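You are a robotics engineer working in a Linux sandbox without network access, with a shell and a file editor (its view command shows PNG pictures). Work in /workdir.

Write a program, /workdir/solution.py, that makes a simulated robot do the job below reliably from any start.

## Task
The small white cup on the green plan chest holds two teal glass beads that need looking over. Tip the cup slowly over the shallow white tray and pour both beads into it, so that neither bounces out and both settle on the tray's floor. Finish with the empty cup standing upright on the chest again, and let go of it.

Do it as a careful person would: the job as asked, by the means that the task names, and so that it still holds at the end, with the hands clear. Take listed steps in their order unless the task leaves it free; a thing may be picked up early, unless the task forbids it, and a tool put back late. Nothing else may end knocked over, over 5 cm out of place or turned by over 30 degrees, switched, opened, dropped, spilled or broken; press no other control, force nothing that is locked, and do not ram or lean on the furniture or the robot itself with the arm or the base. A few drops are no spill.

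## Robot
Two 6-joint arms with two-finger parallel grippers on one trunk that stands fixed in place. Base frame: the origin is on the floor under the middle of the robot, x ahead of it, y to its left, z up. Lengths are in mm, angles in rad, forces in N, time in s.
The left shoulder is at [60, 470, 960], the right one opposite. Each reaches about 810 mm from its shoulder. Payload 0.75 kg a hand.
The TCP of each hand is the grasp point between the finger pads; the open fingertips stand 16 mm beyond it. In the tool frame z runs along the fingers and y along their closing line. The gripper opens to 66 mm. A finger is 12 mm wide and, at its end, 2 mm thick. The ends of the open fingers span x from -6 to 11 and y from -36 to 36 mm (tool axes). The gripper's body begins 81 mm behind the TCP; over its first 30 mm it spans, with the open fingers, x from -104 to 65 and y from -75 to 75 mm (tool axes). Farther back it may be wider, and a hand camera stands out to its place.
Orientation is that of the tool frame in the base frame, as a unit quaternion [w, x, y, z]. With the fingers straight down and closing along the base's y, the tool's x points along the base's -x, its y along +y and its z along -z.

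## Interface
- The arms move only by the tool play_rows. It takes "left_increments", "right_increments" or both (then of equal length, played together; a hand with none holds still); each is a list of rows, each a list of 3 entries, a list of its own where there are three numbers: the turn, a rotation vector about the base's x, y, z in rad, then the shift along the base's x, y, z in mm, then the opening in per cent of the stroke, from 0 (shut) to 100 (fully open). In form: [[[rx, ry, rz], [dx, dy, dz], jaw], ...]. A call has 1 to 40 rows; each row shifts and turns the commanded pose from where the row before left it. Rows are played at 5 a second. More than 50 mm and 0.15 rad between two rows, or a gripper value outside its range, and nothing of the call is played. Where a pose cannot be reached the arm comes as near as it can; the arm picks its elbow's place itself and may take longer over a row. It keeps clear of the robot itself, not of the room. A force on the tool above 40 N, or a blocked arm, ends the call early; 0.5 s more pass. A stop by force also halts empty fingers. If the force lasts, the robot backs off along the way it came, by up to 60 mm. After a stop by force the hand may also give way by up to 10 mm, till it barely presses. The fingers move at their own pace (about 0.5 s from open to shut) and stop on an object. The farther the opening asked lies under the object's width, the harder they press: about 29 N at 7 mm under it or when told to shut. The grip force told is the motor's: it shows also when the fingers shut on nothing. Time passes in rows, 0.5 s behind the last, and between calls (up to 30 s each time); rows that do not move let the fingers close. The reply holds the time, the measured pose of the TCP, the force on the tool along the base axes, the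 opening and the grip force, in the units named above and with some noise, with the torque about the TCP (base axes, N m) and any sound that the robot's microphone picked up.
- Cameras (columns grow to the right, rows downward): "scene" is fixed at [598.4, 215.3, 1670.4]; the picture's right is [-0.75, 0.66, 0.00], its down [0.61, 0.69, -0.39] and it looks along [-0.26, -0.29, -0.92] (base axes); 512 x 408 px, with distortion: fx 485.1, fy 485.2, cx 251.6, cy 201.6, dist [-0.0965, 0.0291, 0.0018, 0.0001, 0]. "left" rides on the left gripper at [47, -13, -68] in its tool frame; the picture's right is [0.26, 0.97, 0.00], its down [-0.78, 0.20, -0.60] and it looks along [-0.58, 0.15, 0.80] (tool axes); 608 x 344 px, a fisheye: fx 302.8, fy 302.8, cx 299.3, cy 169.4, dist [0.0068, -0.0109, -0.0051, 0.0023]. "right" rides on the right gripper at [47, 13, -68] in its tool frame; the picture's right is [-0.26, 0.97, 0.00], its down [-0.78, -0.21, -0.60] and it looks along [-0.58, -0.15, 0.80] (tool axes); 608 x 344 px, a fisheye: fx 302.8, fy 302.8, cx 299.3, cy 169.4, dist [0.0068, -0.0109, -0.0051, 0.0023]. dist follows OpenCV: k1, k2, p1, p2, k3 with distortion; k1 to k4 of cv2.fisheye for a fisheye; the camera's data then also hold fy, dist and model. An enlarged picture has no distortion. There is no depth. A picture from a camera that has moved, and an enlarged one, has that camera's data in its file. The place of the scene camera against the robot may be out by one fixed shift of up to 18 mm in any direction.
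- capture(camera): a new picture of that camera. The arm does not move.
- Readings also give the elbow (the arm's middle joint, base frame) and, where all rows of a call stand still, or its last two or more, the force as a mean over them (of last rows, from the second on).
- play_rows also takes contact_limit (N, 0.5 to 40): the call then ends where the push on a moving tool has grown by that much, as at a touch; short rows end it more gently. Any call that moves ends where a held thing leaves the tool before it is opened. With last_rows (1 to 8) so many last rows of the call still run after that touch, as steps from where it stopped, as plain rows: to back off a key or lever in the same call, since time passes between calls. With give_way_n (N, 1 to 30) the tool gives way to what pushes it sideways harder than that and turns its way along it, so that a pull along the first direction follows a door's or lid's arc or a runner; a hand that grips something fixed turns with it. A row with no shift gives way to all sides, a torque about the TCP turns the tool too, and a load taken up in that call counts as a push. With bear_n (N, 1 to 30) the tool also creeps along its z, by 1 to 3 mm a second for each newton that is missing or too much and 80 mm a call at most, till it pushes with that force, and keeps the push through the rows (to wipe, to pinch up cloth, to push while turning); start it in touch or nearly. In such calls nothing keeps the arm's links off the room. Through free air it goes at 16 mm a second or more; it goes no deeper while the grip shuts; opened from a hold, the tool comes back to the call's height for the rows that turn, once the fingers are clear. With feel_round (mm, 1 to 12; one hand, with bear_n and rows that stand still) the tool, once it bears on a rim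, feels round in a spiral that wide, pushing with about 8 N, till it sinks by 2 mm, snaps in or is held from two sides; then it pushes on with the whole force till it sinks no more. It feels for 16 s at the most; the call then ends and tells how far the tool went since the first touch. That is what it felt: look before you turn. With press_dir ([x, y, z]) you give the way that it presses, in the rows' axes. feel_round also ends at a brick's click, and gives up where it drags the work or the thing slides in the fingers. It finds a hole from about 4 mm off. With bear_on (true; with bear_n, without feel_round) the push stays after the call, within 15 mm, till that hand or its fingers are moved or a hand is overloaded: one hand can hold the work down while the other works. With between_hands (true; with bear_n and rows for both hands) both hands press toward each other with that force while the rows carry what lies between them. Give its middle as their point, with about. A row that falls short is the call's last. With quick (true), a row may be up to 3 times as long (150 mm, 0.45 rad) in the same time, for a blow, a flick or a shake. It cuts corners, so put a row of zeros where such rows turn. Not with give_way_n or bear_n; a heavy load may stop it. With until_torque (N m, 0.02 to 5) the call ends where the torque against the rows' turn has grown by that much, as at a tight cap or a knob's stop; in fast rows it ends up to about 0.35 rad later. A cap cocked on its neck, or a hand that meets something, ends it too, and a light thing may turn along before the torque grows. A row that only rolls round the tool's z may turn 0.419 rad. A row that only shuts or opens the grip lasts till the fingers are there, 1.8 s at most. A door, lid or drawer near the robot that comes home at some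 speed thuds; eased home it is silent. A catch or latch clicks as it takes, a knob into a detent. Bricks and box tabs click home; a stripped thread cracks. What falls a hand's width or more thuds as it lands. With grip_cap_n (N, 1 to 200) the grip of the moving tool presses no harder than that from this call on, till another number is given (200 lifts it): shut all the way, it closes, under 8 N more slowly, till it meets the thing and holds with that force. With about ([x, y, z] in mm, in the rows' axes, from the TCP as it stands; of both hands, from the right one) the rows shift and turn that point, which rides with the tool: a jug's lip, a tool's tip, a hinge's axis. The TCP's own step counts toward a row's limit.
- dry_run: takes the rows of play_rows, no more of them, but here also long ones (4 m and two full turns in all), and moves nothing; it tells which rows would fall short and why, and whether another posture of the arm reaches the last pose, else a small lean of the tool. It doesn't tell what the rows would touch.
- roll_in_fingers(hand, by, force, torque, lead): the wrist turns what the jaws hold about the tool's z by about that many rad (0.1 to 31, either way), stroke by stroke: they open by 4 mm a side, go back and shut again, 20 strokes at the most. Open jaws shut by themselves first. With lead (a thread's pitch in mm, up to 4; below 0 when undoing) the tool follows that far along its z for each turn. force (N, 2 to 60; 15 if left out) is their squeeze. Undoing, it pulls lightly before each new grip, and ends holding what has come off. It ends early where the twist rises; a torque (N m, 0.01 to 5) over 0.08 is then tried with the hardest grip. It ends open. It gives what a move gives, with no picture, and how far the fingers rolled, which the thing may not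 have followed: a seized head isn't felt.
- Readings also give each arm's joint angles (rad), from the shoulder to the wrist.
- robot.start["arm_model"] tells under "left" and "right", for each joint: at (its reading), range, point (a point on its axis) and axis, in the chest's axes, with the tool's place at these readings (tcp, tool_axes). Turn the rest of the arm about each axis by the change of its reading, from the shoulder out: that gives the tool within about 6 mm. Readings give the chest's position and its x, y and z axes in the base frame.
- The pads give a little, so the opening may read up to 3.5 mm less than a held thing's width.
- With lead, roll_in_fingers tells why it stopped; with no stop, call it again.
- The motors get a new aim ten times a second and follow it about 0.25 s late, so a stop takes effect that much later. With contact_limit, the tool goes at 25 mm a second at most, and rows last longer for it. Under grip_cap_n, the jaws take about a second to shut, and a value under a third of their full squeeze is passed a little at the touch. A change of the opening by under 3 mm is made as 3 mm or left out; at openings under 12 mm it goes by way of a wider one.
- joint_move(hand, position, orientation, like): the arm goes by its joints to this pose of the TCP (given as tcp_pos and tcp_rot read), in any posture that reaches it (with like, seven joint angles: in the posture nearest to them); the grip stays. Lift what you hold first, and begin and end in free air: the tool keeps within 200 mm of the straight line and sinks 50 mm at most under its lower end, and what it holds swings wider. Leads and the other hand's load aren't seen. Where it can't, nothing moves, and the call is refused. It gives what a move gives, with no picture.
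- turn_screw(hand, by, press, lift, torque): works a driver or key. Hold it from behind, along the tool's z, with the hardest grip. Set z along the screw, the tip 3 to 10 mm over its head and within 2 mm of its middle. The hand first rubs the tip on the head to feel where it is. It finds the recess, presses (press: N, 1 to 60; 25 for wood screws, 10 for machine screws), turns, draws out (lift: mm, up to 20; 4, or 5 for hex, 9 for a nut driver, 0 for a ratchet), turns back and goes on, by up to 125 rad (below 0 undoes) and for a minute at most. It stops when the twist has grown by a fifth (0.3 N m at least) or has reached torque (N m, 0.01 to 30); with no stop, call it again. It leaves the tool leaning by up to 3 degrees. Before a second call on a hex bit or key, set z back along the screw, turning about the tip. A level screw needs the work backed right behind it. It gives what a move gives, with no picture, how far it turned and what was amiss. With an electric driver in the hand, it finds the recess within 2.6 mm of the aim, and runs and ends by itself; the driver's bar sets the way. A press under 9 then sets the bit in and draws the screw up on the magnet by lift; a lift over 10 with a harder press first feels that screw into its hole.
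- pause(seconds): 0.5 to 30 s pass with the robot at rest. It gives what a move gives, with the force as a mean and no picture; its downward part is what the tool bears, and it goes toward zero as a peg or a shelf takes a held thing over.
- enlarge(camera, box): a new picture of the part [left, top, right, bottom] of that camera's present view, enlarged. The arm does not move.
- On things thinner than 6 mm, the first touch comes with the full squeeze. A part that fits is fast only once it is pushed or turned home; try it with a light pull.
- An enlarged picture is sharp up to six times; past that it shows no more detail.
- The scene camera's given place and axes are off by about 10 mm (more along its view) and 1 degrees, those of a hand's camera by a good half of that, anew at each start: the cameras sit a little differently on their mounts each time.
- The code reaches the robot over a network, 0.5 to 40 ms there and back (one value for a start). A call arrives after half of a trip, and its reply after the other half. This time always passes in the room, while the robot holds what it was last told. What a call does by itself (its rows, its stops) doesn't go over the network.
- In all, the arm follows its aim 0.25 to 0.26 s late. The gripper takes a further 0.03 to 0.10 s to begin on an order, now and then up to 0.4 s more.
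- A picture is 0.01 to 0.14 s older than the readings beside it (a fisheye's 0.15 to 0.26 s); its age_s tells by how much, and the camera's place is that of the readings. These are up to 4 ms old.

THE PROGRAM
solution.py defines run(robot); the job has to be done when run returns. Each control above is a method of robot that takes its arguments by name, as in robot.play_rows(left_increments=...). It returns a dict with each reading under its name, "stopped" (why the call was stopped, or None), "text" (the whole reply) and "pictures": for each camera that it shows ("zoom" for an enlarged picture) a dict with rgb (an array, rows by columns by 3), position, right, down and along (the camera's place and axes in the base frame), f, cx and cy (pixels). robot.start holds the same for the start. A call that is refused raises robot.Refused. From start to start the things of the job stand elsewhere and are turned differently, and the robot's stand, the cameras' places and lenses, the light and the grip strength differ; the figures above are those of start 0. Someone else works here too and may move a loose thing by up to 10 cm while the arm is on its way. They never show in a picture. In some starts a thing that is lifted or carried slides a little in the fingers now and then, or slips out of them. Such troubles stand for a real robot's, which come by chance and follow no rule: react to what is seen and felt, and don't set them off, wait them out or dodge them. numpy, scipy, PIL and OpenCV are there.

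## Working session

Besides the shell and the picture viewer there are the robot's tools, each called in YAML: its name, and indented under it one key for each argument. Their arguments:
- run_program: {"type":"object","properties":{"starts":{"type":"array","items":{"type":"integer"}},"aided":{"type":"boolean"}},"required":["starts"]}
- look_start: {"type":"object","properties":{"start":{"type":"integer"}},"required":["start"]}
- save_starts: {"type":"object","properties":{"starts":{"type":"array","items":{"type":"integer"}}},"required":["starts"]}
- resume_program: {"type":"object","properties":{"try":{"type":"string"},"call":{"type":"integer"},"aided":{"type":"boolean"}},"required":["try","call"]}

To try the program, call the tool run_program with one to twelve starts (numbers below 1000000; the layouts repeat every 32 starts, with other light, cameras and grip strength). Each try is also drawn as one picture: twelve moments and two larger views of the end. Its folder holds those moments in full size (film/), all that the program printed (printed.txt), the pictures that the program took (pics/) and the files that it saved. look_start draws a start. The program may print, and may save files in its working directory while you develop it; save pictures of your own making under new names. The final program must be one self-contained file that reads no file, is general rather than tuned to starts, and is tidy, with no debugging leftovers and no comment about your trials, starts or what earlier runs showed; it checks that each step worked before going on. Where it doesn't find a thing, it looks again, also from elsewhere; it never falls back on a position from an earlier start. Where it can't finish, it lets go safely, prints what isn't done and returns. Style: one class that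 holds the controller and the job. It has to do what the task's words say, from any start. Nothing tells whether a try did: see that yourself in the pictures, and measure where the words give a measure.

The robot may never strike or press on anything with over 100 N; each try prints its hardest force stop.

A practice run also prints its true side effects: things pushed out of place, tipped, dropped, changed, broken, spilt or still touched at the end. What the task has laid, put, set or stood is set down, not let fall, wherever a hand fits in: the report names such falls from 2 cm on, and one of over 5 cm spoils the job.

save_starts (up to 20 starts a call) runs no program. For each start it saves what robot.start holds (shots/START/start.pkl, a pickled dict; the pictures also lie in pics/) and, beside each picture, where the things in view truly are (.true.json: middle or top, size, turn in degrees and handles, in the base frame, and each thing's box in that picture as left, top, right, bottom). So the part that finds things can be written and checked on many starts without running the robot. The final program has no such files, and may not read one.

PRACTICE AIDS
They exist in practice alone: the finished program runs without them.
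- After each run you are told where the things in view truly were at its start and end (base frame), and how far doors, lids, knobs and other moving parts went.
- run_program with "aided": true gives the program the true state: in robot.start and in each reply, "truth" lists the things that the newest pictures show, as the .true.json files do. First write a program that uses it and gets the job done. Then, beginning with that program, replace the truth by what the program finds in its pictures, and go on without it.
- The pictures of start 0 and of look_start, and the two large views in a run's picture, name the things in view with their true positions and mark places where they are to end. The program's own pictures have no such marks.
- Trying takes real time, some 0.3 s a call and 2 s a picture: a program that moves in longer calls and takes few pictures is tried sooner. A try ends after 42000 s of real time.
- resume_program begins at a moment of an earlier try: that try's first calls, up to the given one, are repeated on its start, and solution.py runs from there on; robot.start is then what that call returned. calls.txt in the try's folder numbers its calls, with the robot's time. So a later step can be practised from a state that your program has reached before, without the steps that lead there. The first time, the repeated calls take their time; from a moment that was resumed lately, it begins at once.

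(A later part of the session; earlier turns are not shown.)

View /workdir/dev/scenes0.png

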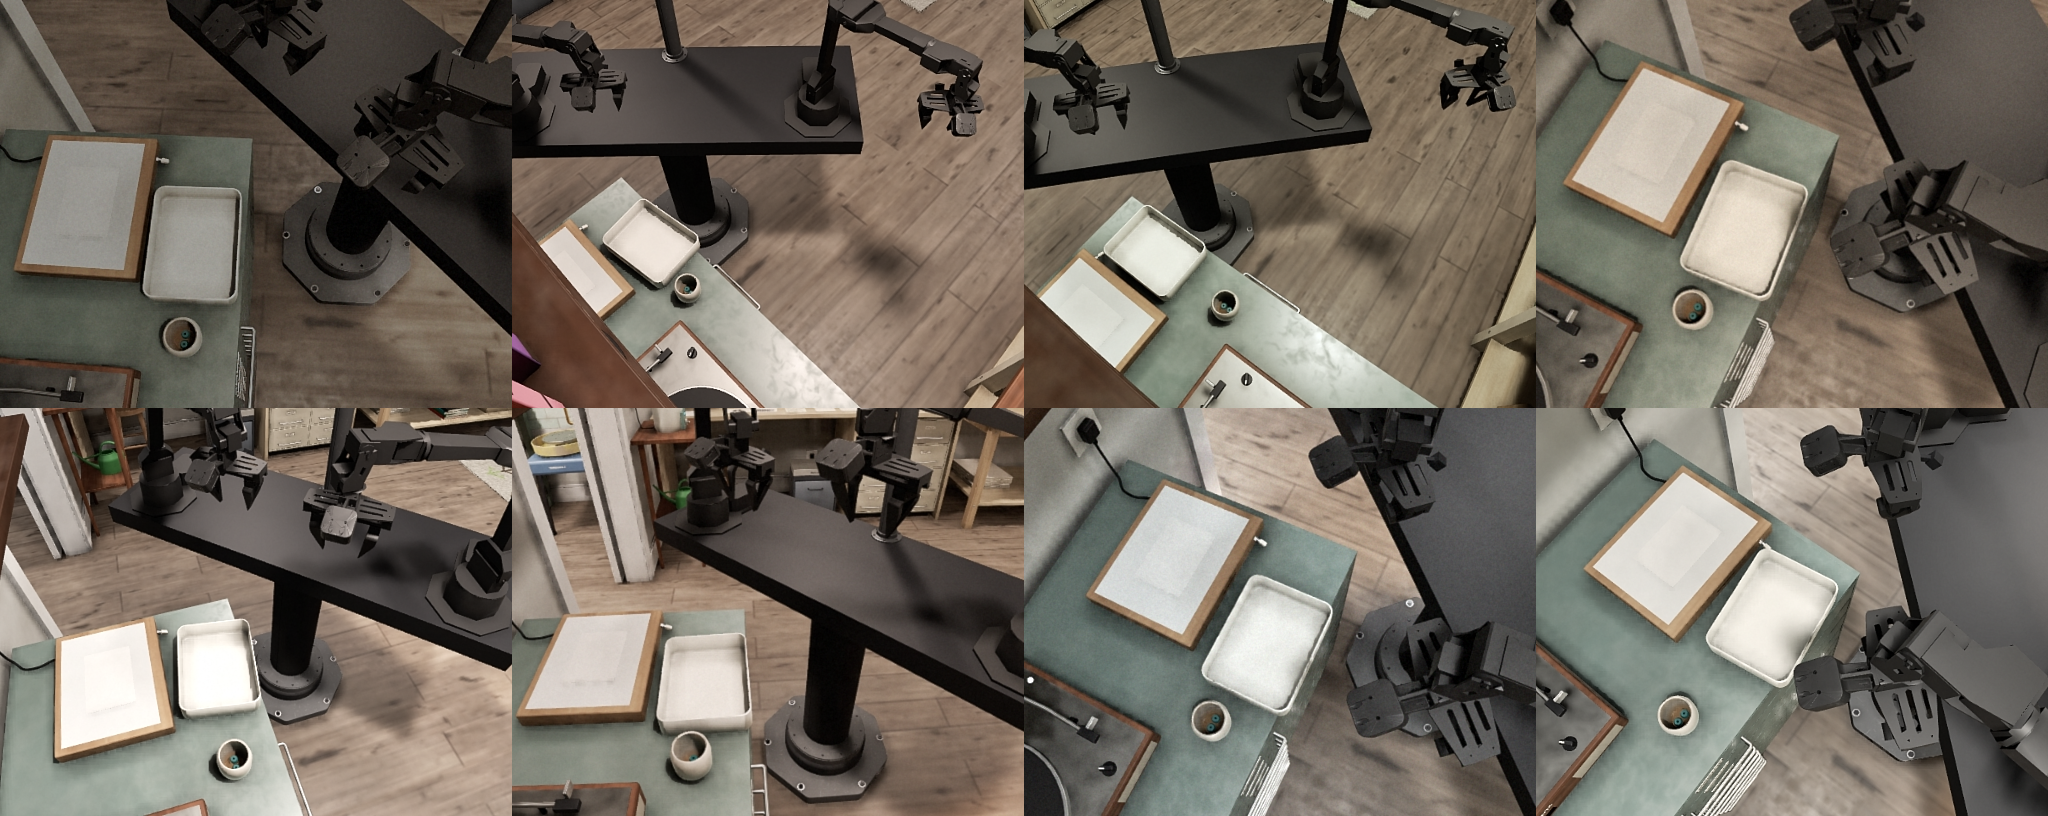

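View /workdir/dev/scenes1.png

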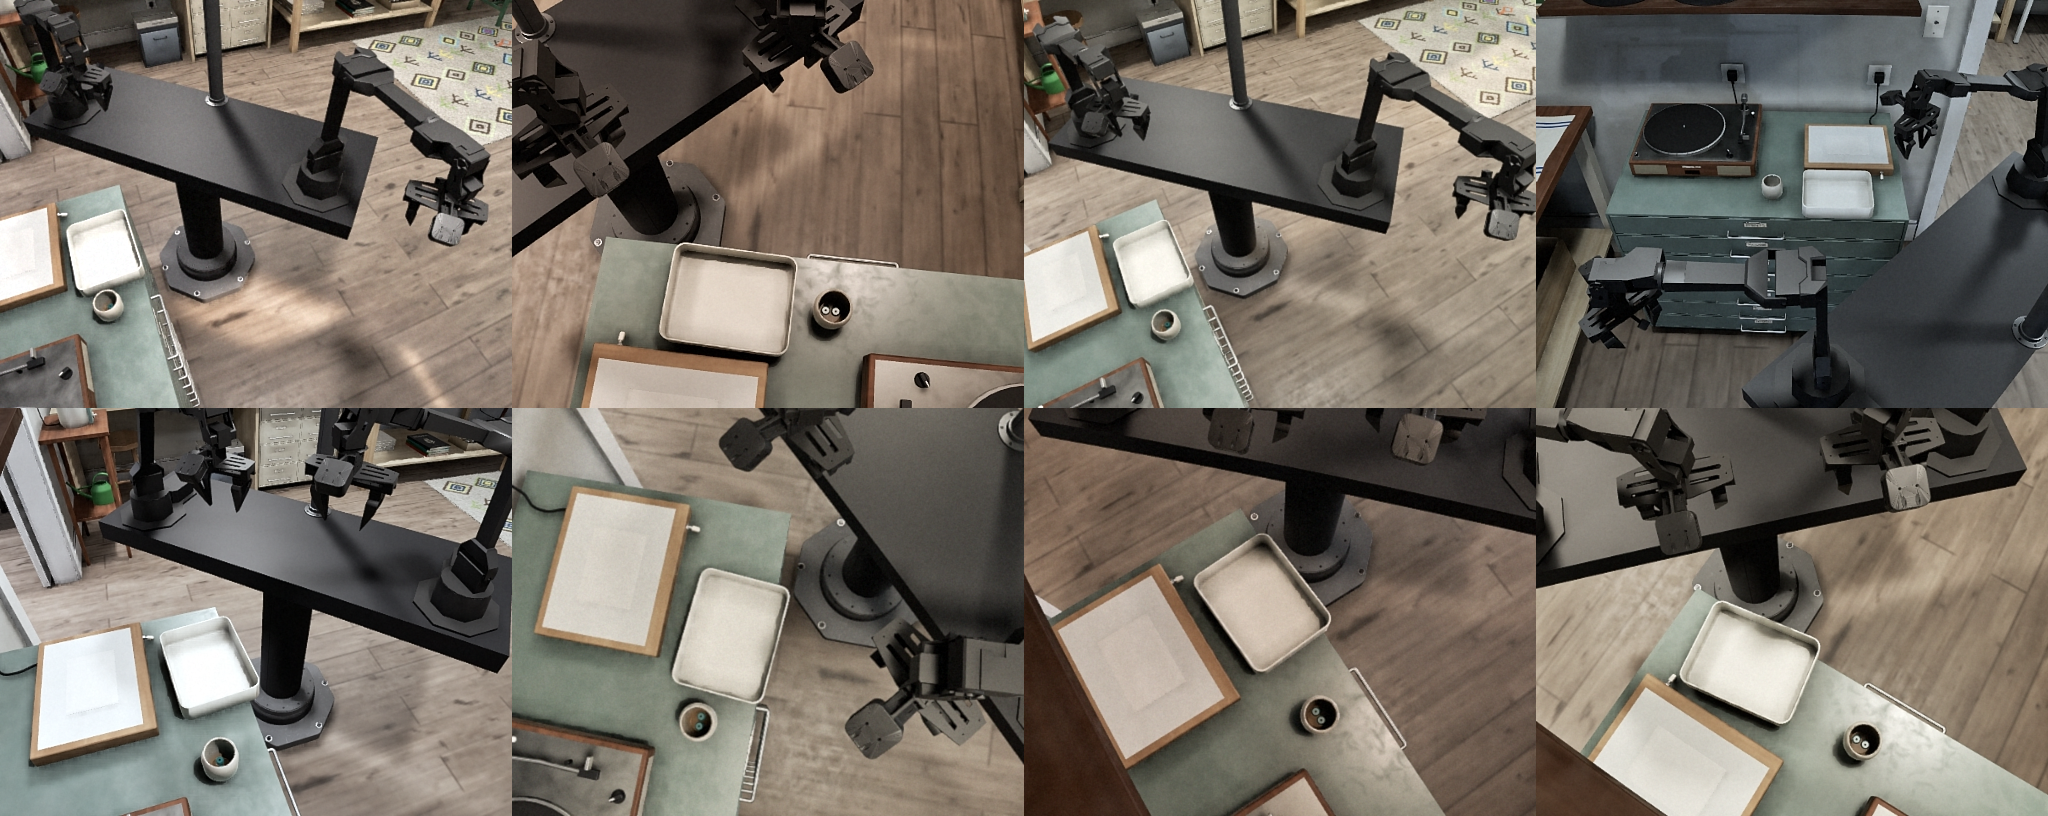

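View /workdir/dev/scenes2.png

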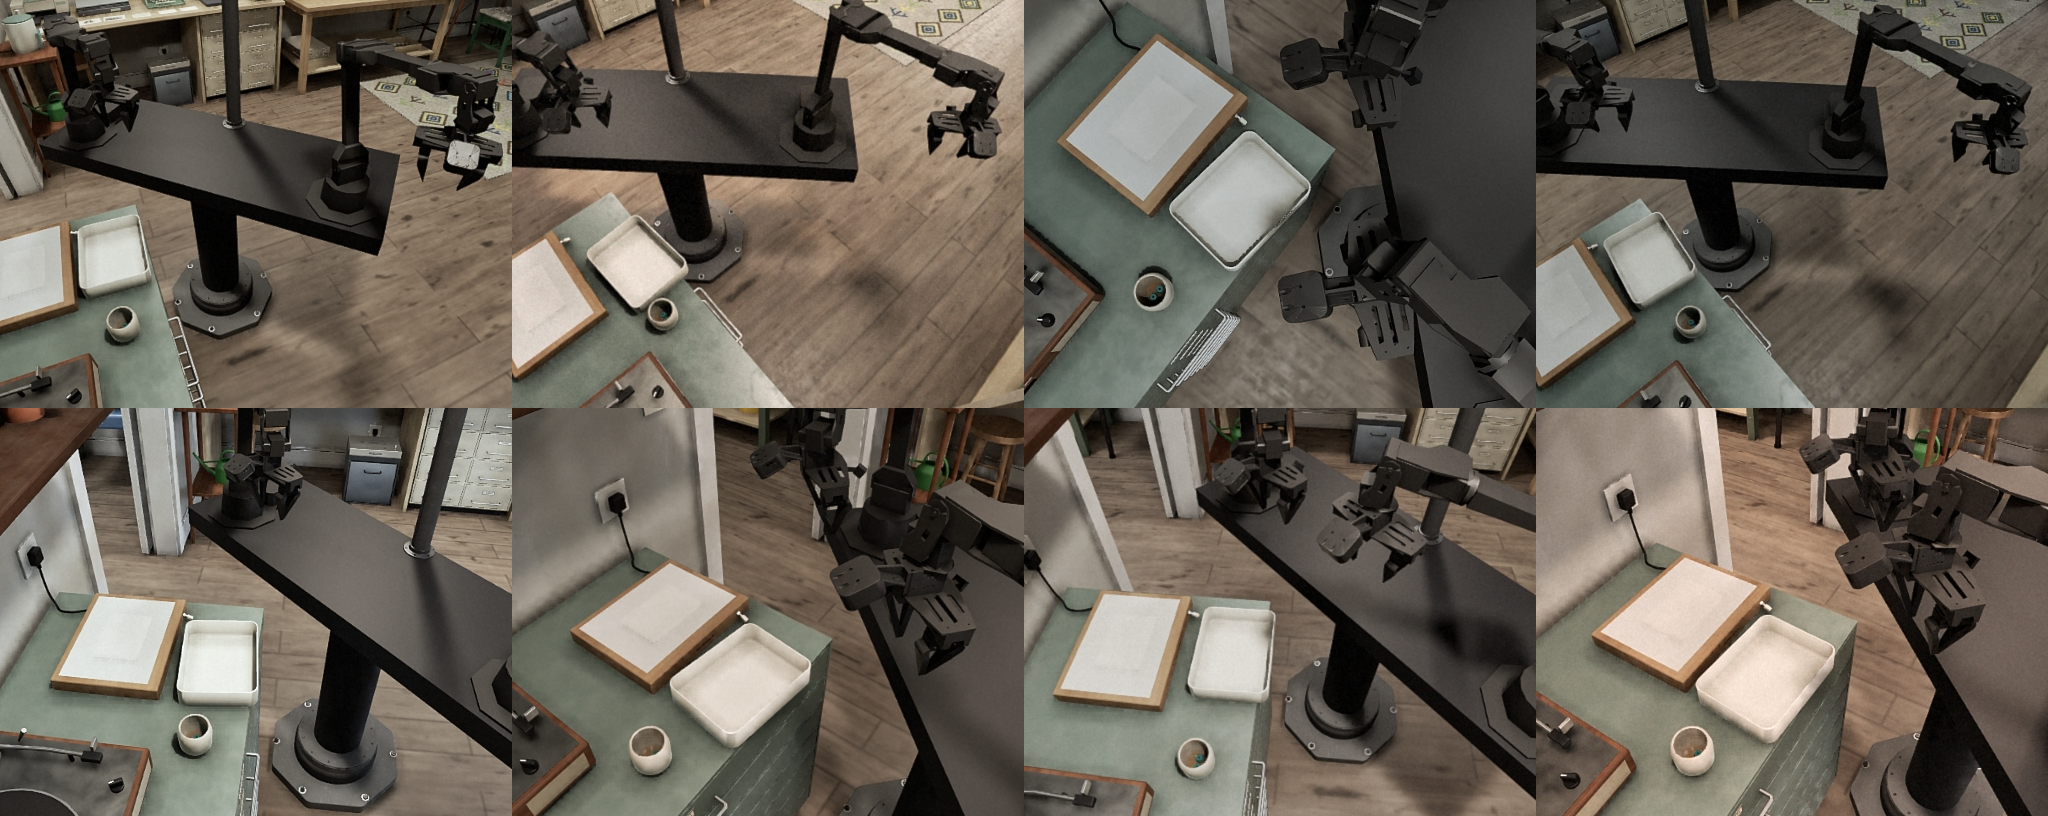

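View /workdir/dev/scenes3.png

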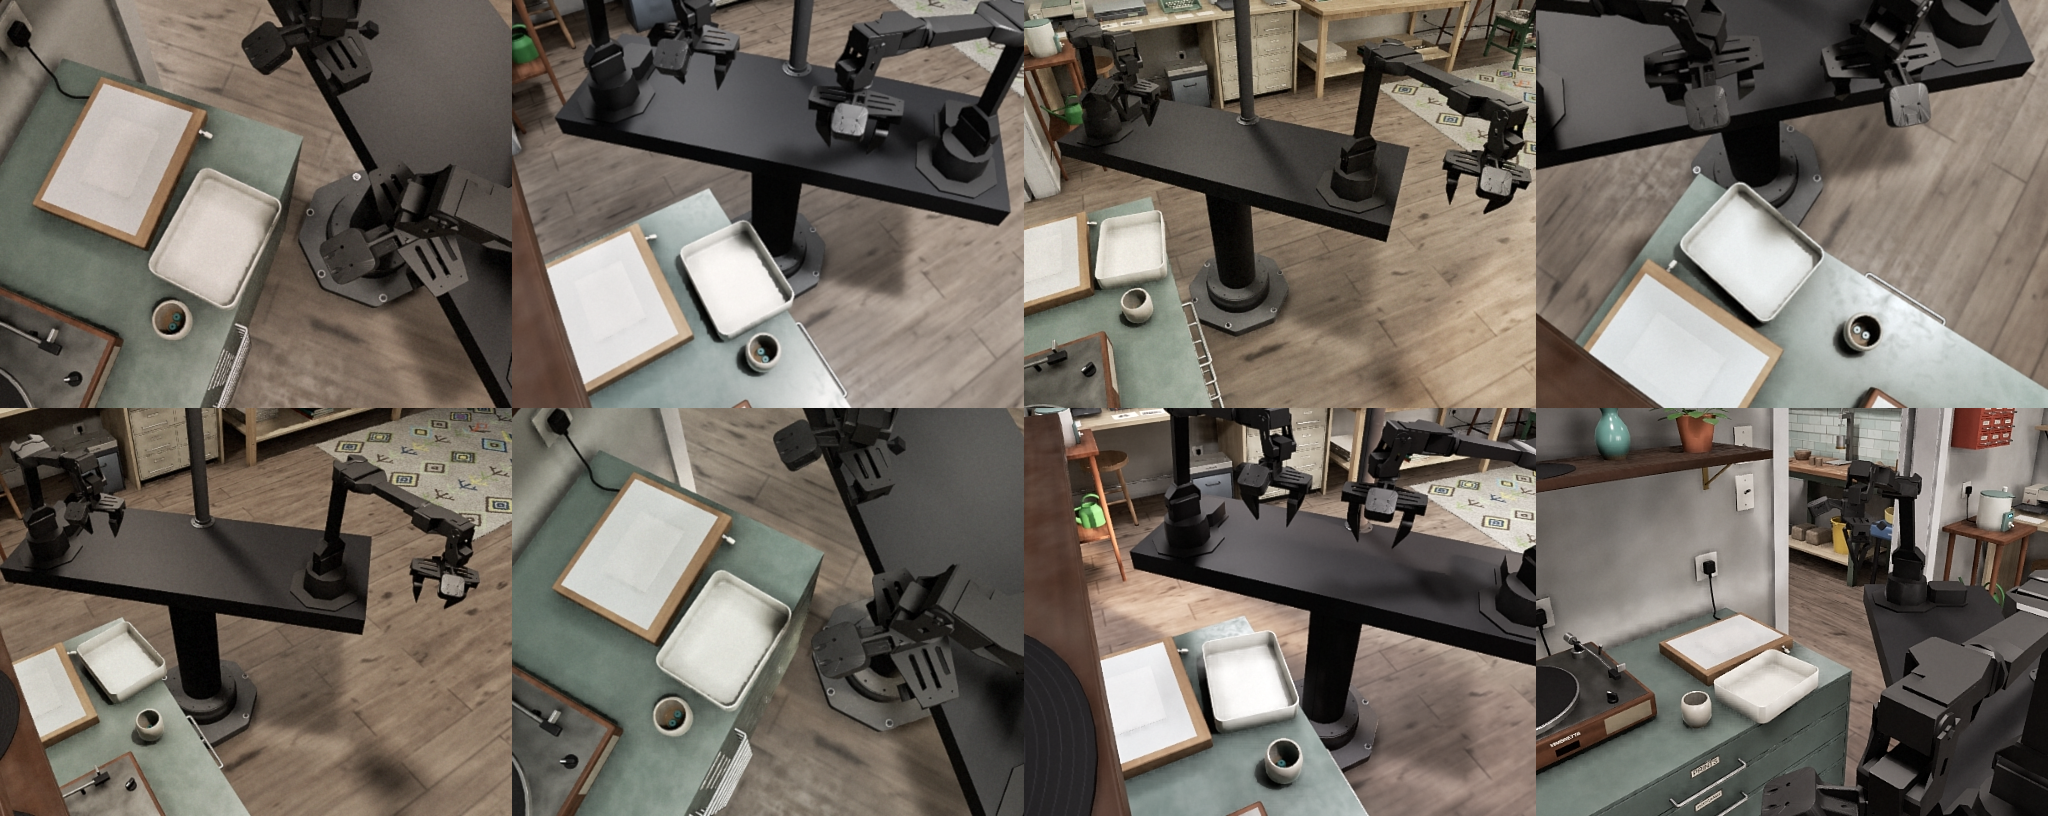

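```bash
cd /workdir; cat > dev/base.py <<'E'
import numpy as np, cv2, pickle, time
from scipy.spatial.transform import Rotation as Rot
np.set_printoptions(precision=1, suppress=True, linewidth=160)

def tool_rot(az, pitch, roll=0.0):
    z=np.array([np.cos(az)*np.cos(pitch), np.sin(az)*np.cos(pitch), -np.sin(pitch)])
    y=np.array([-np.sin(az), np.cos(az), 0.0])
    return Rot.from_matrix(np.column_stack([np.cross(y,z),y,z]))*Rot.from_rotvec([0,0,roll])
def qrot(q): return Rot.from_quat([q[1],q[2],q[3],q[0]])
class B:
    def __init__(s, robot):
        s.r=robot; s.last=robot.start; s.jaw=100.0
        s.p,s.R=s.pose(); s.log=[]
    def pose(s): return np.array(s.last['left_tcp_pos'],float), qrot(s.last['left_tcp_rot'])
    def go(s,p,R,jaw=None,step=35,turn=0.12,hold=0,**kw):
        if jaw is not None: s.jaw=jaw
        p=np.array(p,float); d=p-s.p; w=(R*s.R.inv()).as_rotvec()
        n=int(max(1,np.ceil(np.linalg.norm(d)/step),np.ceil(np.linalg.norm(w)/turn)))
        rows=[[list(w/n),list(d/n),s.jaw]]*n+[[[0,0,0],[0,0,0],s.jaw]]*hold
        for i in range(0,len(rows),40):
            s.last=s.r.play_rows(left_increments=rows[i:i+40],**kw)
            if s.last['stopped']: print('STOP',s.last['stopped']); break
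        s.p,s.R=p,R
        a,b=s.pose()
        print('t',s.last['clock'],'cmd',p,'err',a-p,'rot err',np.degrees((b*R.inv()).as_rotvec()),'F',s.last['left_force'],'w',s.last['left_gripper_width'],s.last['left_finger_force'],'q',s.last['left_joint angles'])
    def snap(s,tag,cam,box=None):
        r=s.r.capture(camera=cam) if box is None else s.r.enlarge(camera=cam,box=[int(v) for v in box])
        s.log.append((tag,r)); return r
    def save(s): pickle.dump(s.log,open('log.pkl','wb'))
def project(c,P):
    P=np.atleast_2d(P)-c['position']; x,y,z=P@c['right'],P@c['down'],P@c['along']
    m=c.get('model')
    if m=='fisheye':
        r=np.hypot(x,y)+1e-9; t=np.arctan2(r,z); k=c['dist']
        td=t*(1+k[0]*t**2+k[1]*t**4+k[2]*t**6+k[3]*t**8); u,v=x*td/r,y*td/r
    else:
        u,v=x/z,y/z
        if m=='radial':
            k1,k2,p1,p2,k3=c['dist']; r2=u*u+v*v; g=1+k1*r2+k2*r2**2+k3*r2**3
            u,v=u*g+2*p1*u*v+p2*(r2+2*u*u), v*g+p1*(r2+2*v*v)+2*p2*u*v
    return np.stack([c['f']*u+c['cx'],c.get('fy',c['f'])*v+c['cy']],-1)
def truth(r,name):
    t=r['truth']; t=t['things'] if isinstance(t,dict) else t
    return [x for x in t if x['name']==name]
E
cat dev/base.py > solution.py; cat >> solution.py <<'E'
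def run(robot):
    b=B(robot); print(robot.start['truth'])
    cup=np.array(truth(robot.start,'glazed cup')[0]['centre'])
    sc=robot.start['pictures']['scene']
    u,v=project(sc,cup)[0]
    r=b.snap('cup','scene',[u-42,v-34,u+42,v+34]); print(r['text']); print({k:(x if k!='rgb' else x.shape) for k,x in r['pictures']['zoom'].items()})
    az=np.arctan2(cup[1]-470,cup[0]-60); d=np.array([np.cos(az),np.sin(az),0])
    b.go(cup-d*200+[0,0,230],tool_rot(az,np.radians(70)))
    print(b.last['text'], list(b.last['pictures']))
    b.snap('high','left')
    b.go(cup-d*120+[0,0,130],tool_rot(az,np.radians(70)))
    r=b.snap('mid','left')
    u,v=project(r['pictures']['left'],cup)[0]
    b.snap('midz','left',[u-70,v-50,u+70,v+50])
    b.go(cup-d*140+[0,0,60],tool_rot(az,np.radians(35)))
    b.snap('low','left')
    b.go(cup-d*110+[0,0,35],tool_rot(az,np.radians(30)))
    r=b.snap('low2','left')
    b.snap('low2','scene')
    u,v=project(sc,b.pose()[0]-d*50)[0]
    b.snap('grip','scene',[u-90,v-72,u+90,v+72])
    b.go(cup-d*110+[0,0,20],tool_rot(az,np.radians(20)))
    b.snap('low3','left')
    b.go(cup-d*65+[0,0,20],tool_rot(az,np.radians(20)))
    b.snap('low4','left')
    b.snap('grip','scene',[u-90,v-72,u+90,v+72])
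    b.go(cup-d*140+[0,0,120],tool_rot(az,np.radians(20)))
    b.save()
E
```

```text
(no output)
```

run_program:
  starts: [23]
  aided: true

```text
start 23: the program crashed; ended at 6 s after 12 calls; force stops 0; side effects: none; picture: runs/004_start23/film.png
truly, at the start (base frame, mm): glazed cup middle [629.0, 106.0, 808.0], turned 45.0 degrees; developing tray middle [477.0, -23.0, 801.0], turned 41.0 degrees; barrel bead middle [623.0, 100.0, 787.0], turned 45.0 degrees; light box power switch middle [439.0, -213.0, 789.0], turned to -0.0 degrees (shut 0.0, open 50.0)
truly, at the end (base frame, mm): glazed cup middle [629.0, 106.0, 808.0], turned 45.0 degrees; developing tray middle [477.0, -23.0, 801.0], turned 41.0 degrees; barrel bead middle [623.0, 100.0, 787.0], turned 45.0 degrees; plan chest prints drawer middle [743.0, 63.0, 702.0], slid to 0.0 (shut 0.0, open 403.0); record player speed dial middle [806.0, 134.0, 857.0], turned to 0.0 degrees (shut 0.0, open 60.0); plan chest postcards drawer middle [743.0, 63.0, 604.0], slid to 0.0 (shut 0.0, open 403.0); light box power switch middle [439.0, -213.0, 789.0], turned to -0.0 degrees (shut 0.0, open 50.0); tracing sheet middle [608.0, -226.0, 812.0], turned 45.0 degrees; light box middle [608.0, -226.0, 793.0], turned -135.0 degrees; plan chest paintings drawer middle [743.0, 63.0, 506.0], slid to 0.0 (shut 0.0, open 403.0); record player cue lever middle [898.0, -47.0, 876.0], turned to 0.0 degrees (shut 0.0, open 50.0); record player tone arm middle [921.0, -22.0, 883.0], turned to 0.0 degrees (shut 0.0, open 32.0)
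truly, parts that move: light box power switch turns from 0 (shut) to 50 (open) degrees: -0 at the start, -0 to -0 on the way, -0 at the end; record player speed dial turns from 0 (shut) to 60 (open) degrees: 0 at the start, 0 to 0 on the way, 0 at the end; plan chest prints drawer slides from 0 (shut) to 403 (open) mm: 0 at the start, 0 to 0 on the way, 0 at the end; plan chest postcards drawer slides from 0 (shut) to 403 (open) mm: 0 at the start, 0 to 0 on the way, 0 at the end; record player cue lever turns from 0 (shut) to 50 (open) degrees: 0 at the start, 0 to 0 on the way, 0 at the end; record player tone arm turns from 0 (shut) to 32 (open) degrees: 0 at the start, 0 to 0 on the way, 0 at the end; plan chest paintings drawer slides from 0 (shut) to 403 (open) mm: 0 at the start, 0 to 0 on the way, 0 at the end
ion': array([ 584.3,  534.4, 1515.8]), 'right': array([-1. ,  0.3,  0. ]), 'down': array([ 0.2,  0.7, -0.7]), 'along': array([-0.2, -0.7, -0.7]), 'f': 2851.4, 'cx': 820.3, 'cy': -592.7, 'age_s': 0.113, 'rgb': (410, 512, 3)}
t 1.8 cmd [ 460.5  213.8 1038. ] err [-3.   0.6  7. ] rot err [-0.6  0.  -0.2] F [0.4, -1.5, 5.9] w 66.1 0.0 q [0.567, 0.15, 0.0, 1.471, 0.01, 1.166, -0.005]
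clock: 1.8
left_tcp_pos: [457.5, 214.4, 1045.0]
left_tcp_rot: [0.168, 0.277, 0.945, -0.054]
left_force: [0.4, -1.5, 5.9]
left_wrist_torque: [0.21, 0.23, 0.02]
left_gripper_width: 66.1
left_finger_force: 0.0
left_joint angles: [0.567, 0.15, 0.0, 1.471, 0.01, 1.166, -0.005]
left_elbow: [148.1, 414.1, 1248.0]
right_tcp_pos: [280.0, -77.1, 1080.9]
right_tcp_rot: [-0.002, 0.0, 1.0, -0.007]
right_force: [-2.0, -6.7, -4.3]
right_wrist_torque: [0.33, -0.04, 0.01]
right_gripper_width: 66.1
right_finger_force: 0.0
right_joint angles: [1.061, 0.351, 0.0, 1.021, -0.003, 1.784, 1.059]
right_elbow: [137.9, -330.9, 1221.0]
left joints allow a turn about the tool's z of: [2.967, -2.967]
chest position: [0.1, -0.1, 959.9]
chest axes: [[1.0, 0.0, 0.0], [0.0, 1.0, 0.0], [0.0, 0.0, 1.0]] []
t 3.1 cmd [527.9 170.7 938. ] err [-6.9  3.8  0.2] rot err [-0.2  0.6 -0. ] F [-13.8, 9.6, -0.5] w 66.1 0.1 q [0.565, 0.475, 0.0, 1.344, 0.014, 0.983, -0.009]
t 5.2 cmd [511.1 181.4 868. ] err [-3.7 -0.   2.4] rot err [-0.6  0.1 -0.7] F [2.0, -2.1, 5.9] w 66.1 0.1 q [0.565, 0.405, 0.0, 2.026, -0.077, -0.253, 0.072]
t 6.2 cmd [536.3 165.3 843. ] err [-7.   2.7 -1.9] rot err [ 0.2  0.7 -0.9] F [-10.1, 5.7, 6.6] w 66.1 0.0 q [0.565, 0.552, 0.0, 1.953, -0.051, -0.4, 0.04]
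Traceback (most recent call last):
  File "solution.py", line 65, in run
    b.snap('grip','scene',[u-90,v-72,u+90,v+72])
    ~~~~~~^^^^^^^^^^^^^^^^^^^^^^^^^^^^^^^^^^^^^^
  File "solution.py", line 27, in snap
    r=s.r.capture(camera=cam) if box is None else s.r.enlarge(camera=cam,box=[int(v) for v in box])
                                                  ~~~~~~~~~~~^^^^^^^^^^^^^^^^^^^^^^^^^^^^^^^^^^^^^^
Refused: 428 is not a number from 0 to 408
```

```bash
cd /workdir; ls -R runs/004_start23; cat runs/004_start23/calls.txt; head -c 2500 runs/004_start23/printed.txt
```

```text
runs/004_start23:
calls.txt
film
film.png
pics
printed.txt
solution.py

runs/004_start23/film:
00_0s.png
01_0s.png
02_5s.png
03_5s.png
04_5s.png
05_5s.png
06_6s.png
07_6s.png
08_6s.png
09_6s.png
10_6s.png
11_6s.png

runs/004_start23/pics:
000_left.json
000_left.png
000_right.json
000_right.png
000_scene.json
000_scene.png
001_zoom.json
001_zoom.png
003_left.json
003_left.png
005_left.json
005_left.png
006_zoom.json
006_zoom.png
009_left.json
009_left.png
011_left.json
011_left.png
012_scene.json
012_scene.png
1 0.0 s enlarge
2 1.8 s play_rows
3 1.8 s capture
4 3.1 s play_rows
5 3.2 s capture
6 3.2 s enlarge
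7 5.2 s play_rows
8 5.2 s capture
9 6.2 s play_rows
10 6.2 s capture
11 6.2 s capture
[{'name': 'glazed cup', 'centre': [629.0, 106.0, 808.0], 'size': [67.0, 67.0, 64.0], 'yaw': 45.0, 'tilt': 0, 'foot_top_z': [776.0, 840.0]}, {'name': 'developing tray', 'centre': [477.0, -23.0, 801.0], 'size': [220.0, 170.0, 50.0], 'yaw': 41.0, 'tilt': 0, 'foot_top_z': [776.0, 826.0]}, {'name': 'barrel bead', 'centre': [623.0, 100.0, 787.0], 'size': [16.0, 16.0, 11.0], 'yaw': 45.0, 'tilt': 0, 'foot_top_z': [782.0, 793.0]}, {'name': 'light box power switch', 'centre': [439.0, -213.0, 789.0], 'handles': [[432.0, -206.0, 785.0]], 'moves': 'turns', 'axis': [0.71, 0.71, 0.0], 'pivot': [445.0, -219.0, 794.0], 'now': -0.0, 'shut_open': [0.0, 50.0]}]
5.82 times; it has an f, cx and cy of its own
{'position': array([ 584.3,  534.4, 1515.8]), 'right': array([-1. ,  0.3,  0. ]), 'down': array([ 0.2,  0.7, -0.7]), 'along': array([-0.2, -0.7, -0.7]), 'f': 2851.4, 'cx': 820.3, 'cy': -592.7, 'age_s': 0.113, 'rgb': (410, 512, 3)}
t 1.8 cmd [ 460.5  213.8 1038. ] err [-3.   0.6  7. ] rot err [-0.6  0.  -0.2] F [0.4, -1.5, 5.9] w 66.1 0.0 q [0.567, 0.15, 0.0, 1.471, 0.01, 1.166, -0.005]
clock: 1.8
left_tcp_pos: [457.5, 214.4, 1045.0]
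left_tcp_rot: [0.168, 0.277, 0.945, -0.054]
left_force: [0.4, -1.5, 5.9]
left_wrist_torque: [0.21, 0.23, 0.02]
left_gripper_width: 66.1
left_finger_force: 0.0
left_joint angles: [0.567, 0.15, 0.0, 1.471, 0.01, 1.166, -0.005]
left_elbow: [148.1, 414.1, 1248.0]
right_tcp_pos: [280.0, -77.1, 1080.9]
right_tcp_rot: [-0.002, 0.0, 1.0, -0.007]
right_force: [-2.0, -6.7, -4.3]
right_wrist_torque: [0.33, -0.04, 0.01]
right_gripper_width: 66.1
right_finger_force: 0.0
right_joint angles: [1.061, 0.351, 0.0, 1.021, -0.003, 1.784, 1.059]
right_elbow: [137.9, -330.9, 1221.0]
left joints allow a turn about the tool's z of: [2.967, -2.967]
chest position: [0.1, -0.1, 959.9]
chest axes: [[1.0, 0.0, 0.0], [0.0, 1.0, 0.0], [0.0, 0.0, 1.0]] []
t 3.1 cmd [527.9 170.7 938. ] err [-6.9  3.8  0.2] rot err [-0.2  0.6 -0. ] F [-13.8, 9.6, -0.5] w 66.1 0.1 q [0.565, 0.475, 0.0, 1.344, 0.014, 0.983, -0.009]
t 5.2 cmd [511.1 181.4 868. ] err [-3.7 -0.   2.4] rot err [-0.6  0.1 -0.7] F [2.0, -2.1, 5.9] w 66.1 0.1 q [0.565, 0.405, 0.0, 2.026, -0.077, -0.253, 0.072]
t 6.2 cmd [536.3 165.3 843. ] err [-7.   2.7 -1.9] rot err [ 0.2  0.7 -0.9] F [-10.1, 5.7, 6.6] w 66.1 0.0 q [0.565, 0.552, 0.0, 1.953, -0.051, -0.4, 0.04]
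Traceback (most recent call last):
```

View /workdir/runs/004_start23/film.png

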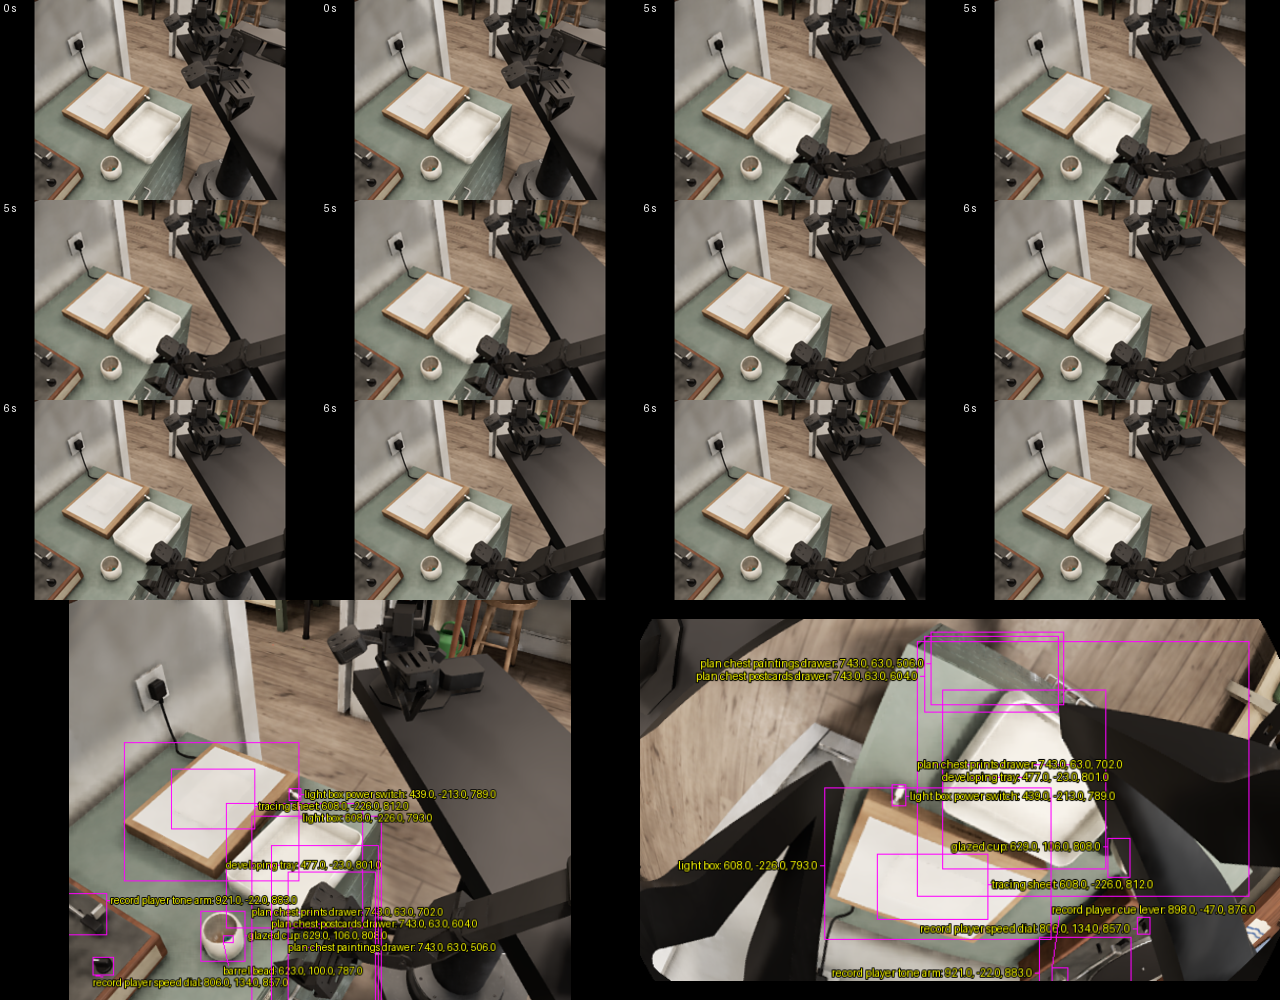

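```bash
cd /workdir; cat > dev/mont.py <<'E'
import sys
from PIL import Image
out,cols=sys.argv[1],int(sys.argv[2]); ims=[Image.open(f).convert('RGB') for f in sys.argv[3:]]
w=max(i.width for i in ims);h=max(i.height for i in ims)
W=Image.new('RGB',(w*cols,h*((len(ims)+cols-1)//cols)))
for k,i in enumerate(ims): W.paste(i,(w*(k%cols),h*(k//cols)))
W.save(out)
E
cd runs/004_start23/pics; python3 /workdir/dev/mont.py /workdir/dev/m.png 3 001_zoom.png 003_left.png 005_left.png 006_zoom.png 009_left.png 011_left.png; cat 006_zoom.json
```

```text
{"position": [457.6, 200.8, 984.8], "right": [0.3176, 0.9433, -0.0961], "down": [0.5623, -0.1058, 0.8201], "along": [0.7635, -0.3145, -0.5641], "f": 1242.8, "cx": 399.6, "cy": 498.4, "age_s": 0.195}
```

View /workdir/dev/m.png

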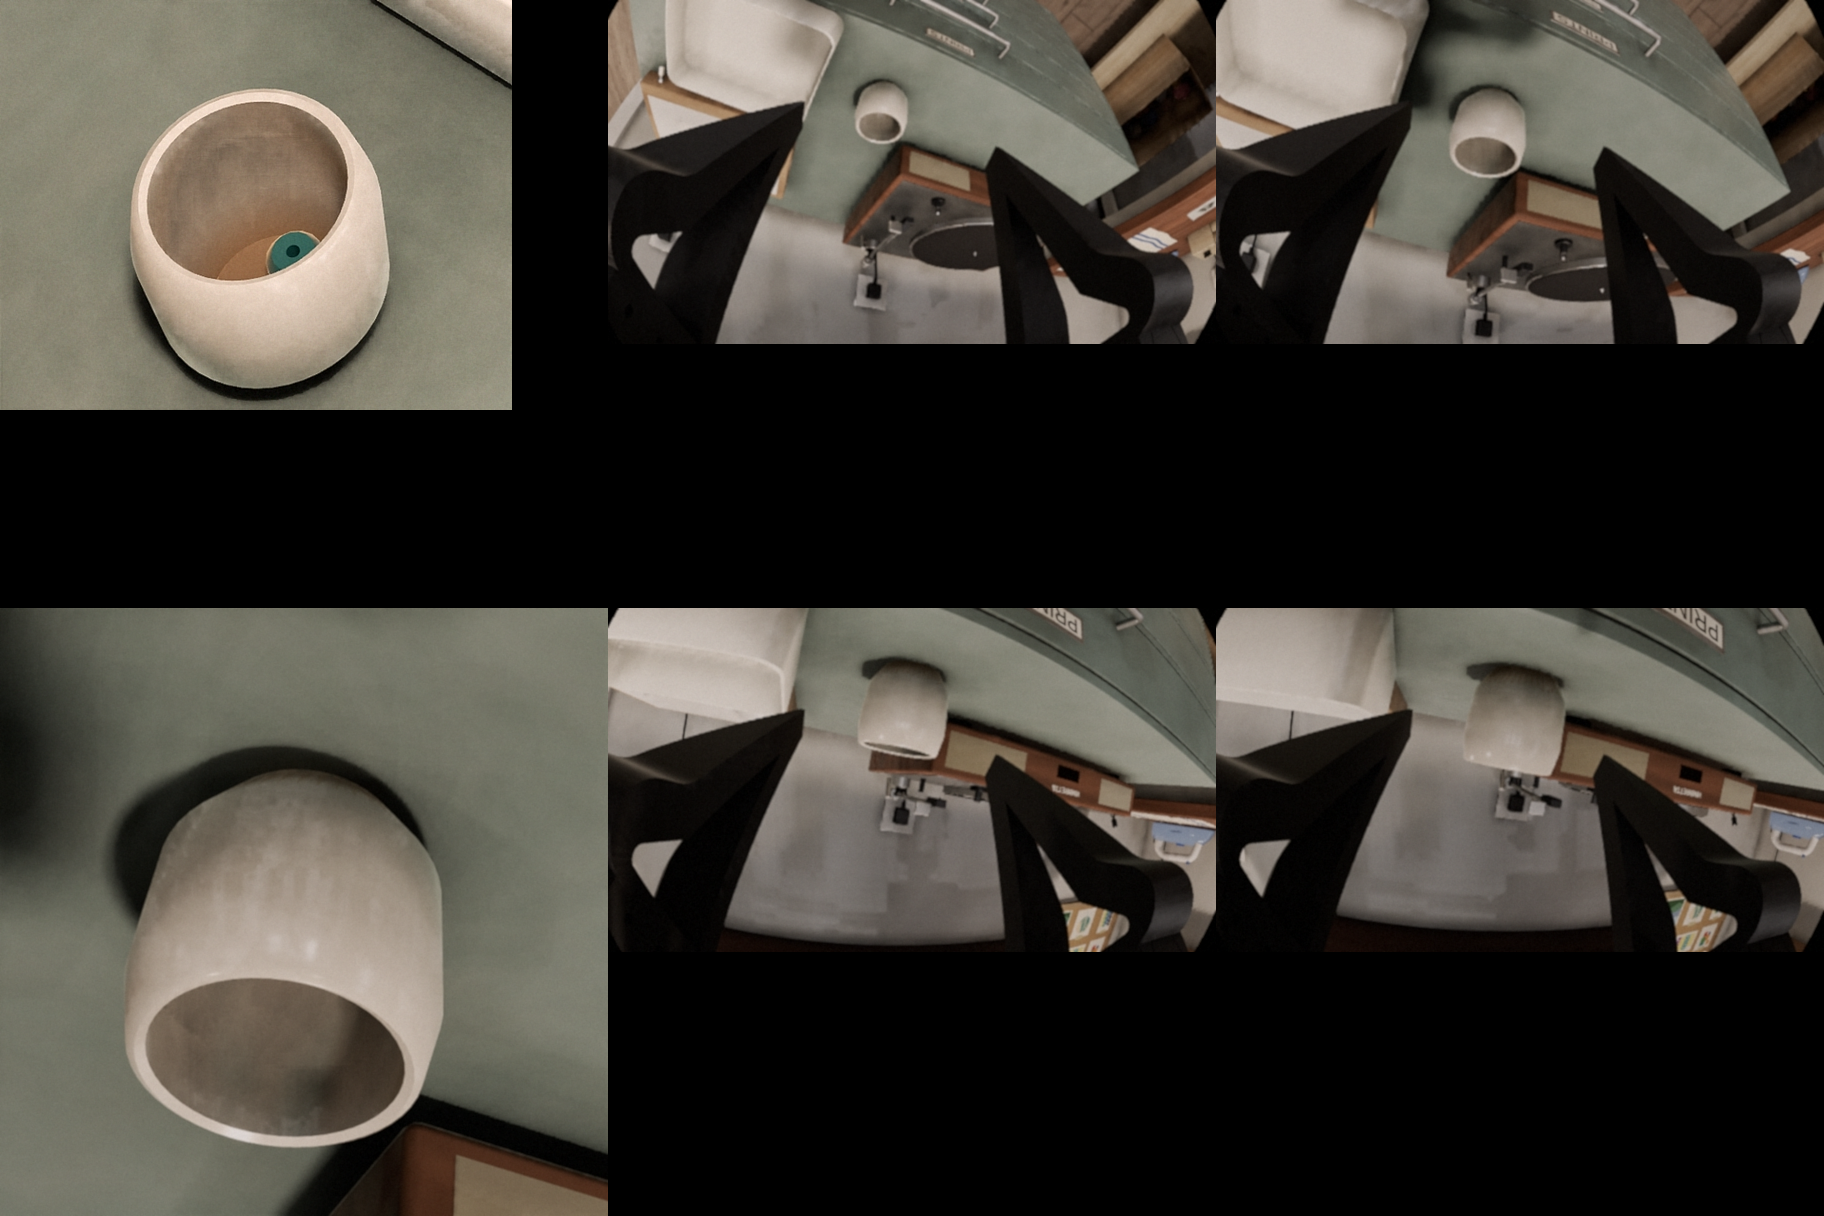

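```bash
cd /workdir; cat >> dev/base.py <<'E'
def boxat(c,P,hw,hh):
    H,W=c['rgb'].shape[:2]; u,v=project(c,P)[0]
    u=np.clip(u,hw,W-hw); v=np.clip(v,hh,H-hh)
    return [u-hw,v-hh,u+hw,v+hh]
E
cat dev/base.py > solution.py; cat >> solution.py <<'E'
def run(robot):
    b=B(robot)
    cup=np.array(truth(robot.start,'glazed cup')[0]['centre'])
    sc=robot.start['pictures']['scene']
    r=b.snap('cup','scene',boxat(sc,cup,42,34))
    az=np.arctan2(cup[1]-470,cup[0]-60); d=np.array([np.cos(az),np.sin(az),0])
    b.go(cup-d*200+[0,0,230],tool_rot(az,np.radians(70)))
    b.go(cup-d*140+[0,0,60],tool_rot(az,np.radians(35)))
    b.go(cup-d*110+[0,0,25],tool_rot(az,np.radians(20)))
    r=b.snap('low3','left')
    b.snap('z','left',boxat(r['pictures']['left'],cup,75,75))
    b.go(cup-d*70+[0,0,25],tool_rot(az,np.radians(20)))
    r=b.snap('low4','left')
    b.snap('z','left',boxat(r['pictures']['left'],cup,95,95))
    b.snap('grip','scene',boxat(sc,b.pose()[0]-d*60,90,72))
    b.go(cup-d*70+[0,0,120],tool_rot(az,np.radians(0)))
    b.snap('grip','scene',boxat(sc,b.pose()[0]-d*70,90,72))
    b.snap('grip','right')
    for roll in (45,90,135):
        b.go(cup-d*70+[0,0,150],tool_rot(az,np.radians(0),np.radians(roll)))
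        b.snap('grip','scene',boxat(sc,b.pose()[0]-d*70,90,72))
    b.save()
E
```

```text
(no output)
```

run_program:
  starts: [30]
  aided: true

```text
start 30: the program ran to its end; ended at 9 s after 19 calls; force stops 0; side effects: none; picture: runs/005_start30/film.png
truly, at the start (base frame, mm): glazed cup middle [629.0, 35.0, 808.0], turned 45.0 degrees; developing tray middle [468.0, -102.0, 801.0], turned -145.0 degrees; barrel bead middle [623.0, 29.0, 787.0], turned 45.0 degrees; light box power switch middle [439.0, -283.0, 789.0], turned to -0.0 degrees (shut 0.0, open 50.0)
truly, at the end (base frame, mm): glazed cup middle [629.0, 35.0, 808.0], turned 45.0 degrees; developing tray middle [468.0, -102.0, 801.0], turned -145.0 degrees; barrel bead middle [623.0, 29.0, 787.0], turned 45.0 degrees; record player speed dial middle [806.0, 63.0, 857.0], turned to 0.0 degrees (shut 0.0, open 60.0); plan chest prints drawer middle [743.0, -8.0, 702.0], slid to 0.0 (shut 0.0, open 403.0); light box power switch middle [439.0, -283.0, 789.0], turned to -0.0 degrees (shut 0.0, open 50.0); plan chest postcards drawer middle [743.0, -8.0, 604.0], slid to 0.0 (shut 0.0, open 403.0); record player cue lever middle [898.0, -118.0, 876.0], turned to 0.0 degrees (shut 0.0, open 50.0); tracing sheet middle [608.0, -297.0, 812.0], turned 45.0 degrees; record player tone arm middle [921.0, -93.0, 883.0], turned to 0.0 degrees (shut 0.0, open 32.0); light box middle [608.0, -297.0, 793.0], turned -135.0 degrees
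truly, parts that move: light box power switch turns from 0 (shut) to 50 (open) degrees: -0 at the start, -0 to -0 on the way, -0 at the end; record player speed dial turns from 0 (shut) to 60 (open) degrees: 0 at the start, 0 to 0 on the way, 0 at the end; plan chest prints drawer slides from 0 (shut) to 403 (open) mm: 0 at the start, 0 to 0 on the way, 0 at the end; plan chest postcards drawer slides from 0 (shut) to 403 (open) mm: 0 at the start, 0 to 0 on the way, 0 at the end; record player cue lever turns from 0 (shut) to 50 (open) degrees: 0 at the start, 0 to 0 on the way, 0 at the end; record player tone arm turns from 0 (shut) to 32 (open) degrees: 0 at the start, 0 to 0 on the way, 0 at the end; record player stylus slides from 0 (shut) to 4 (open) mm: -0 at the start, -0 to -0 on the way, -0 at the end
t 2.0 cmd [ 470.1  156.5 1038. ] err [-3.7  1.6  2.5] rot err [-0.1  0.9  0. ] F [-9.6, 8.2, -2.2] w 65.9 0.1 q [0.651, 0.302, 0.0, 1.267, 0.012, 1.236, -0.003]
t 3.9 cmd [517.8 120.  868. ] err [-9.6  7.3 30.5] rot err [ 2.8  4.2 -0.8] F [3.9, 0.0, 4.5] w 65.9 0.1 q [0.646, 0.412, 0.0, 1.819, 0.412, 0.045, -0.419]
t 4.6 cmd [541.6 101.8 833. ] err [-33.6  25.2  63.8] rot err [12.  16.2 -0.8] F [-1.8, 1.0, 3.6] w 65.9 0.1 q [0.646, 0.415, 0.0, 1.82, 0.475, 0.044, -0.482]
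t 5.6 cmd [573.4  77.5 833. ] err [-36.   26.8  59.8] rot err [11.8 16.7 -0.8] F [-13.4, 9.0, 0.9] w 65.9 0.0 q [0.646, 0.522, 0.0, 1.642, 0.201, 0.115, -0.199]
t 6.7 cmd [573.4  77.5 928. ] err [-32.2  25.8 -27.1] rot err [22.1 29.5 -0.6] F [15.9, -7.3, -6.3] w 65.9 0.1 q [0.646, 0.513, 0.0, 1.669, 0.44, 0.037, -0.442]
t 7.6 cmd [573.4  77.5 958. ] err [-32.7  26.4 -57. ] rot err [-12.9  53.8  13.7] F [15.6, -7.6, -7.4] w 65.9 0.1 q [0.646, 0.51, 0.0, 1.674, 0.475, 0.03, -0.492]
t 8.4 cmd [573.4  77.5 958. ] err [-32.   26.5 -56.2] rot err [-50.5  75.1  27.8] F [15.6, -6.3, -6.2] w 65.9 0.1 q [0.648, 0.51, 0.0, 1.674, 0.463, 0.024, -0.487]
t 9.2 cmd [573.4  77.5 958. ] err [-31.9  26.7 -55.7] rot err [-90.6  92.3  41.6] F [15.3, -6.8, -6.3] w 65.9 0.0 q [0.648, 0.51, 0.0, 1.676, 0.447, 0.019, -0.48]
```

```bash
cd /workdir; ls runs/005_start30 . ; python3 -c "
import pickle,glob
L=pickle.load(open(glob.glob('runs/005_start30/**/log.pkl',recursive=True)[0],'rb'))
print(L[1][1]['text']); print(L[1][1].keys())
"; cd runs/005_start30/pics; ls; python3 /workdir/dev/mont.py /workdir/dev/m.png 3 $(ls *zoom.png | head -6)
```

```text
.:
dev
pics
runs
shots
solution.py
start0

runs/005_start30:
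calls.txt
film
film.png
log.pkl
pics
printed.txt
solution.py
taken
dict_keys(['stopped', 'text', 'taken', 'truth', 'pictures'])
000_left.json
000_left.png
000_right.json
000_right.png
000_scene.json
000_scene.png
001_zoom.json
001_zoom.png
005_left.json
005_left.png
006_zoom.json
006_zoom.png
009_left.json
009_left.png
010_zoom.json
010_zoom.png
011_zoom.json
011_zoom.png
013_zoom.json
013_zoom.png
014_right.json
014_right.png
016_zoom.json
016_zoom.png
018_zoom.json
018_zoom.png
020_zoom.json
020_zoom.png
```

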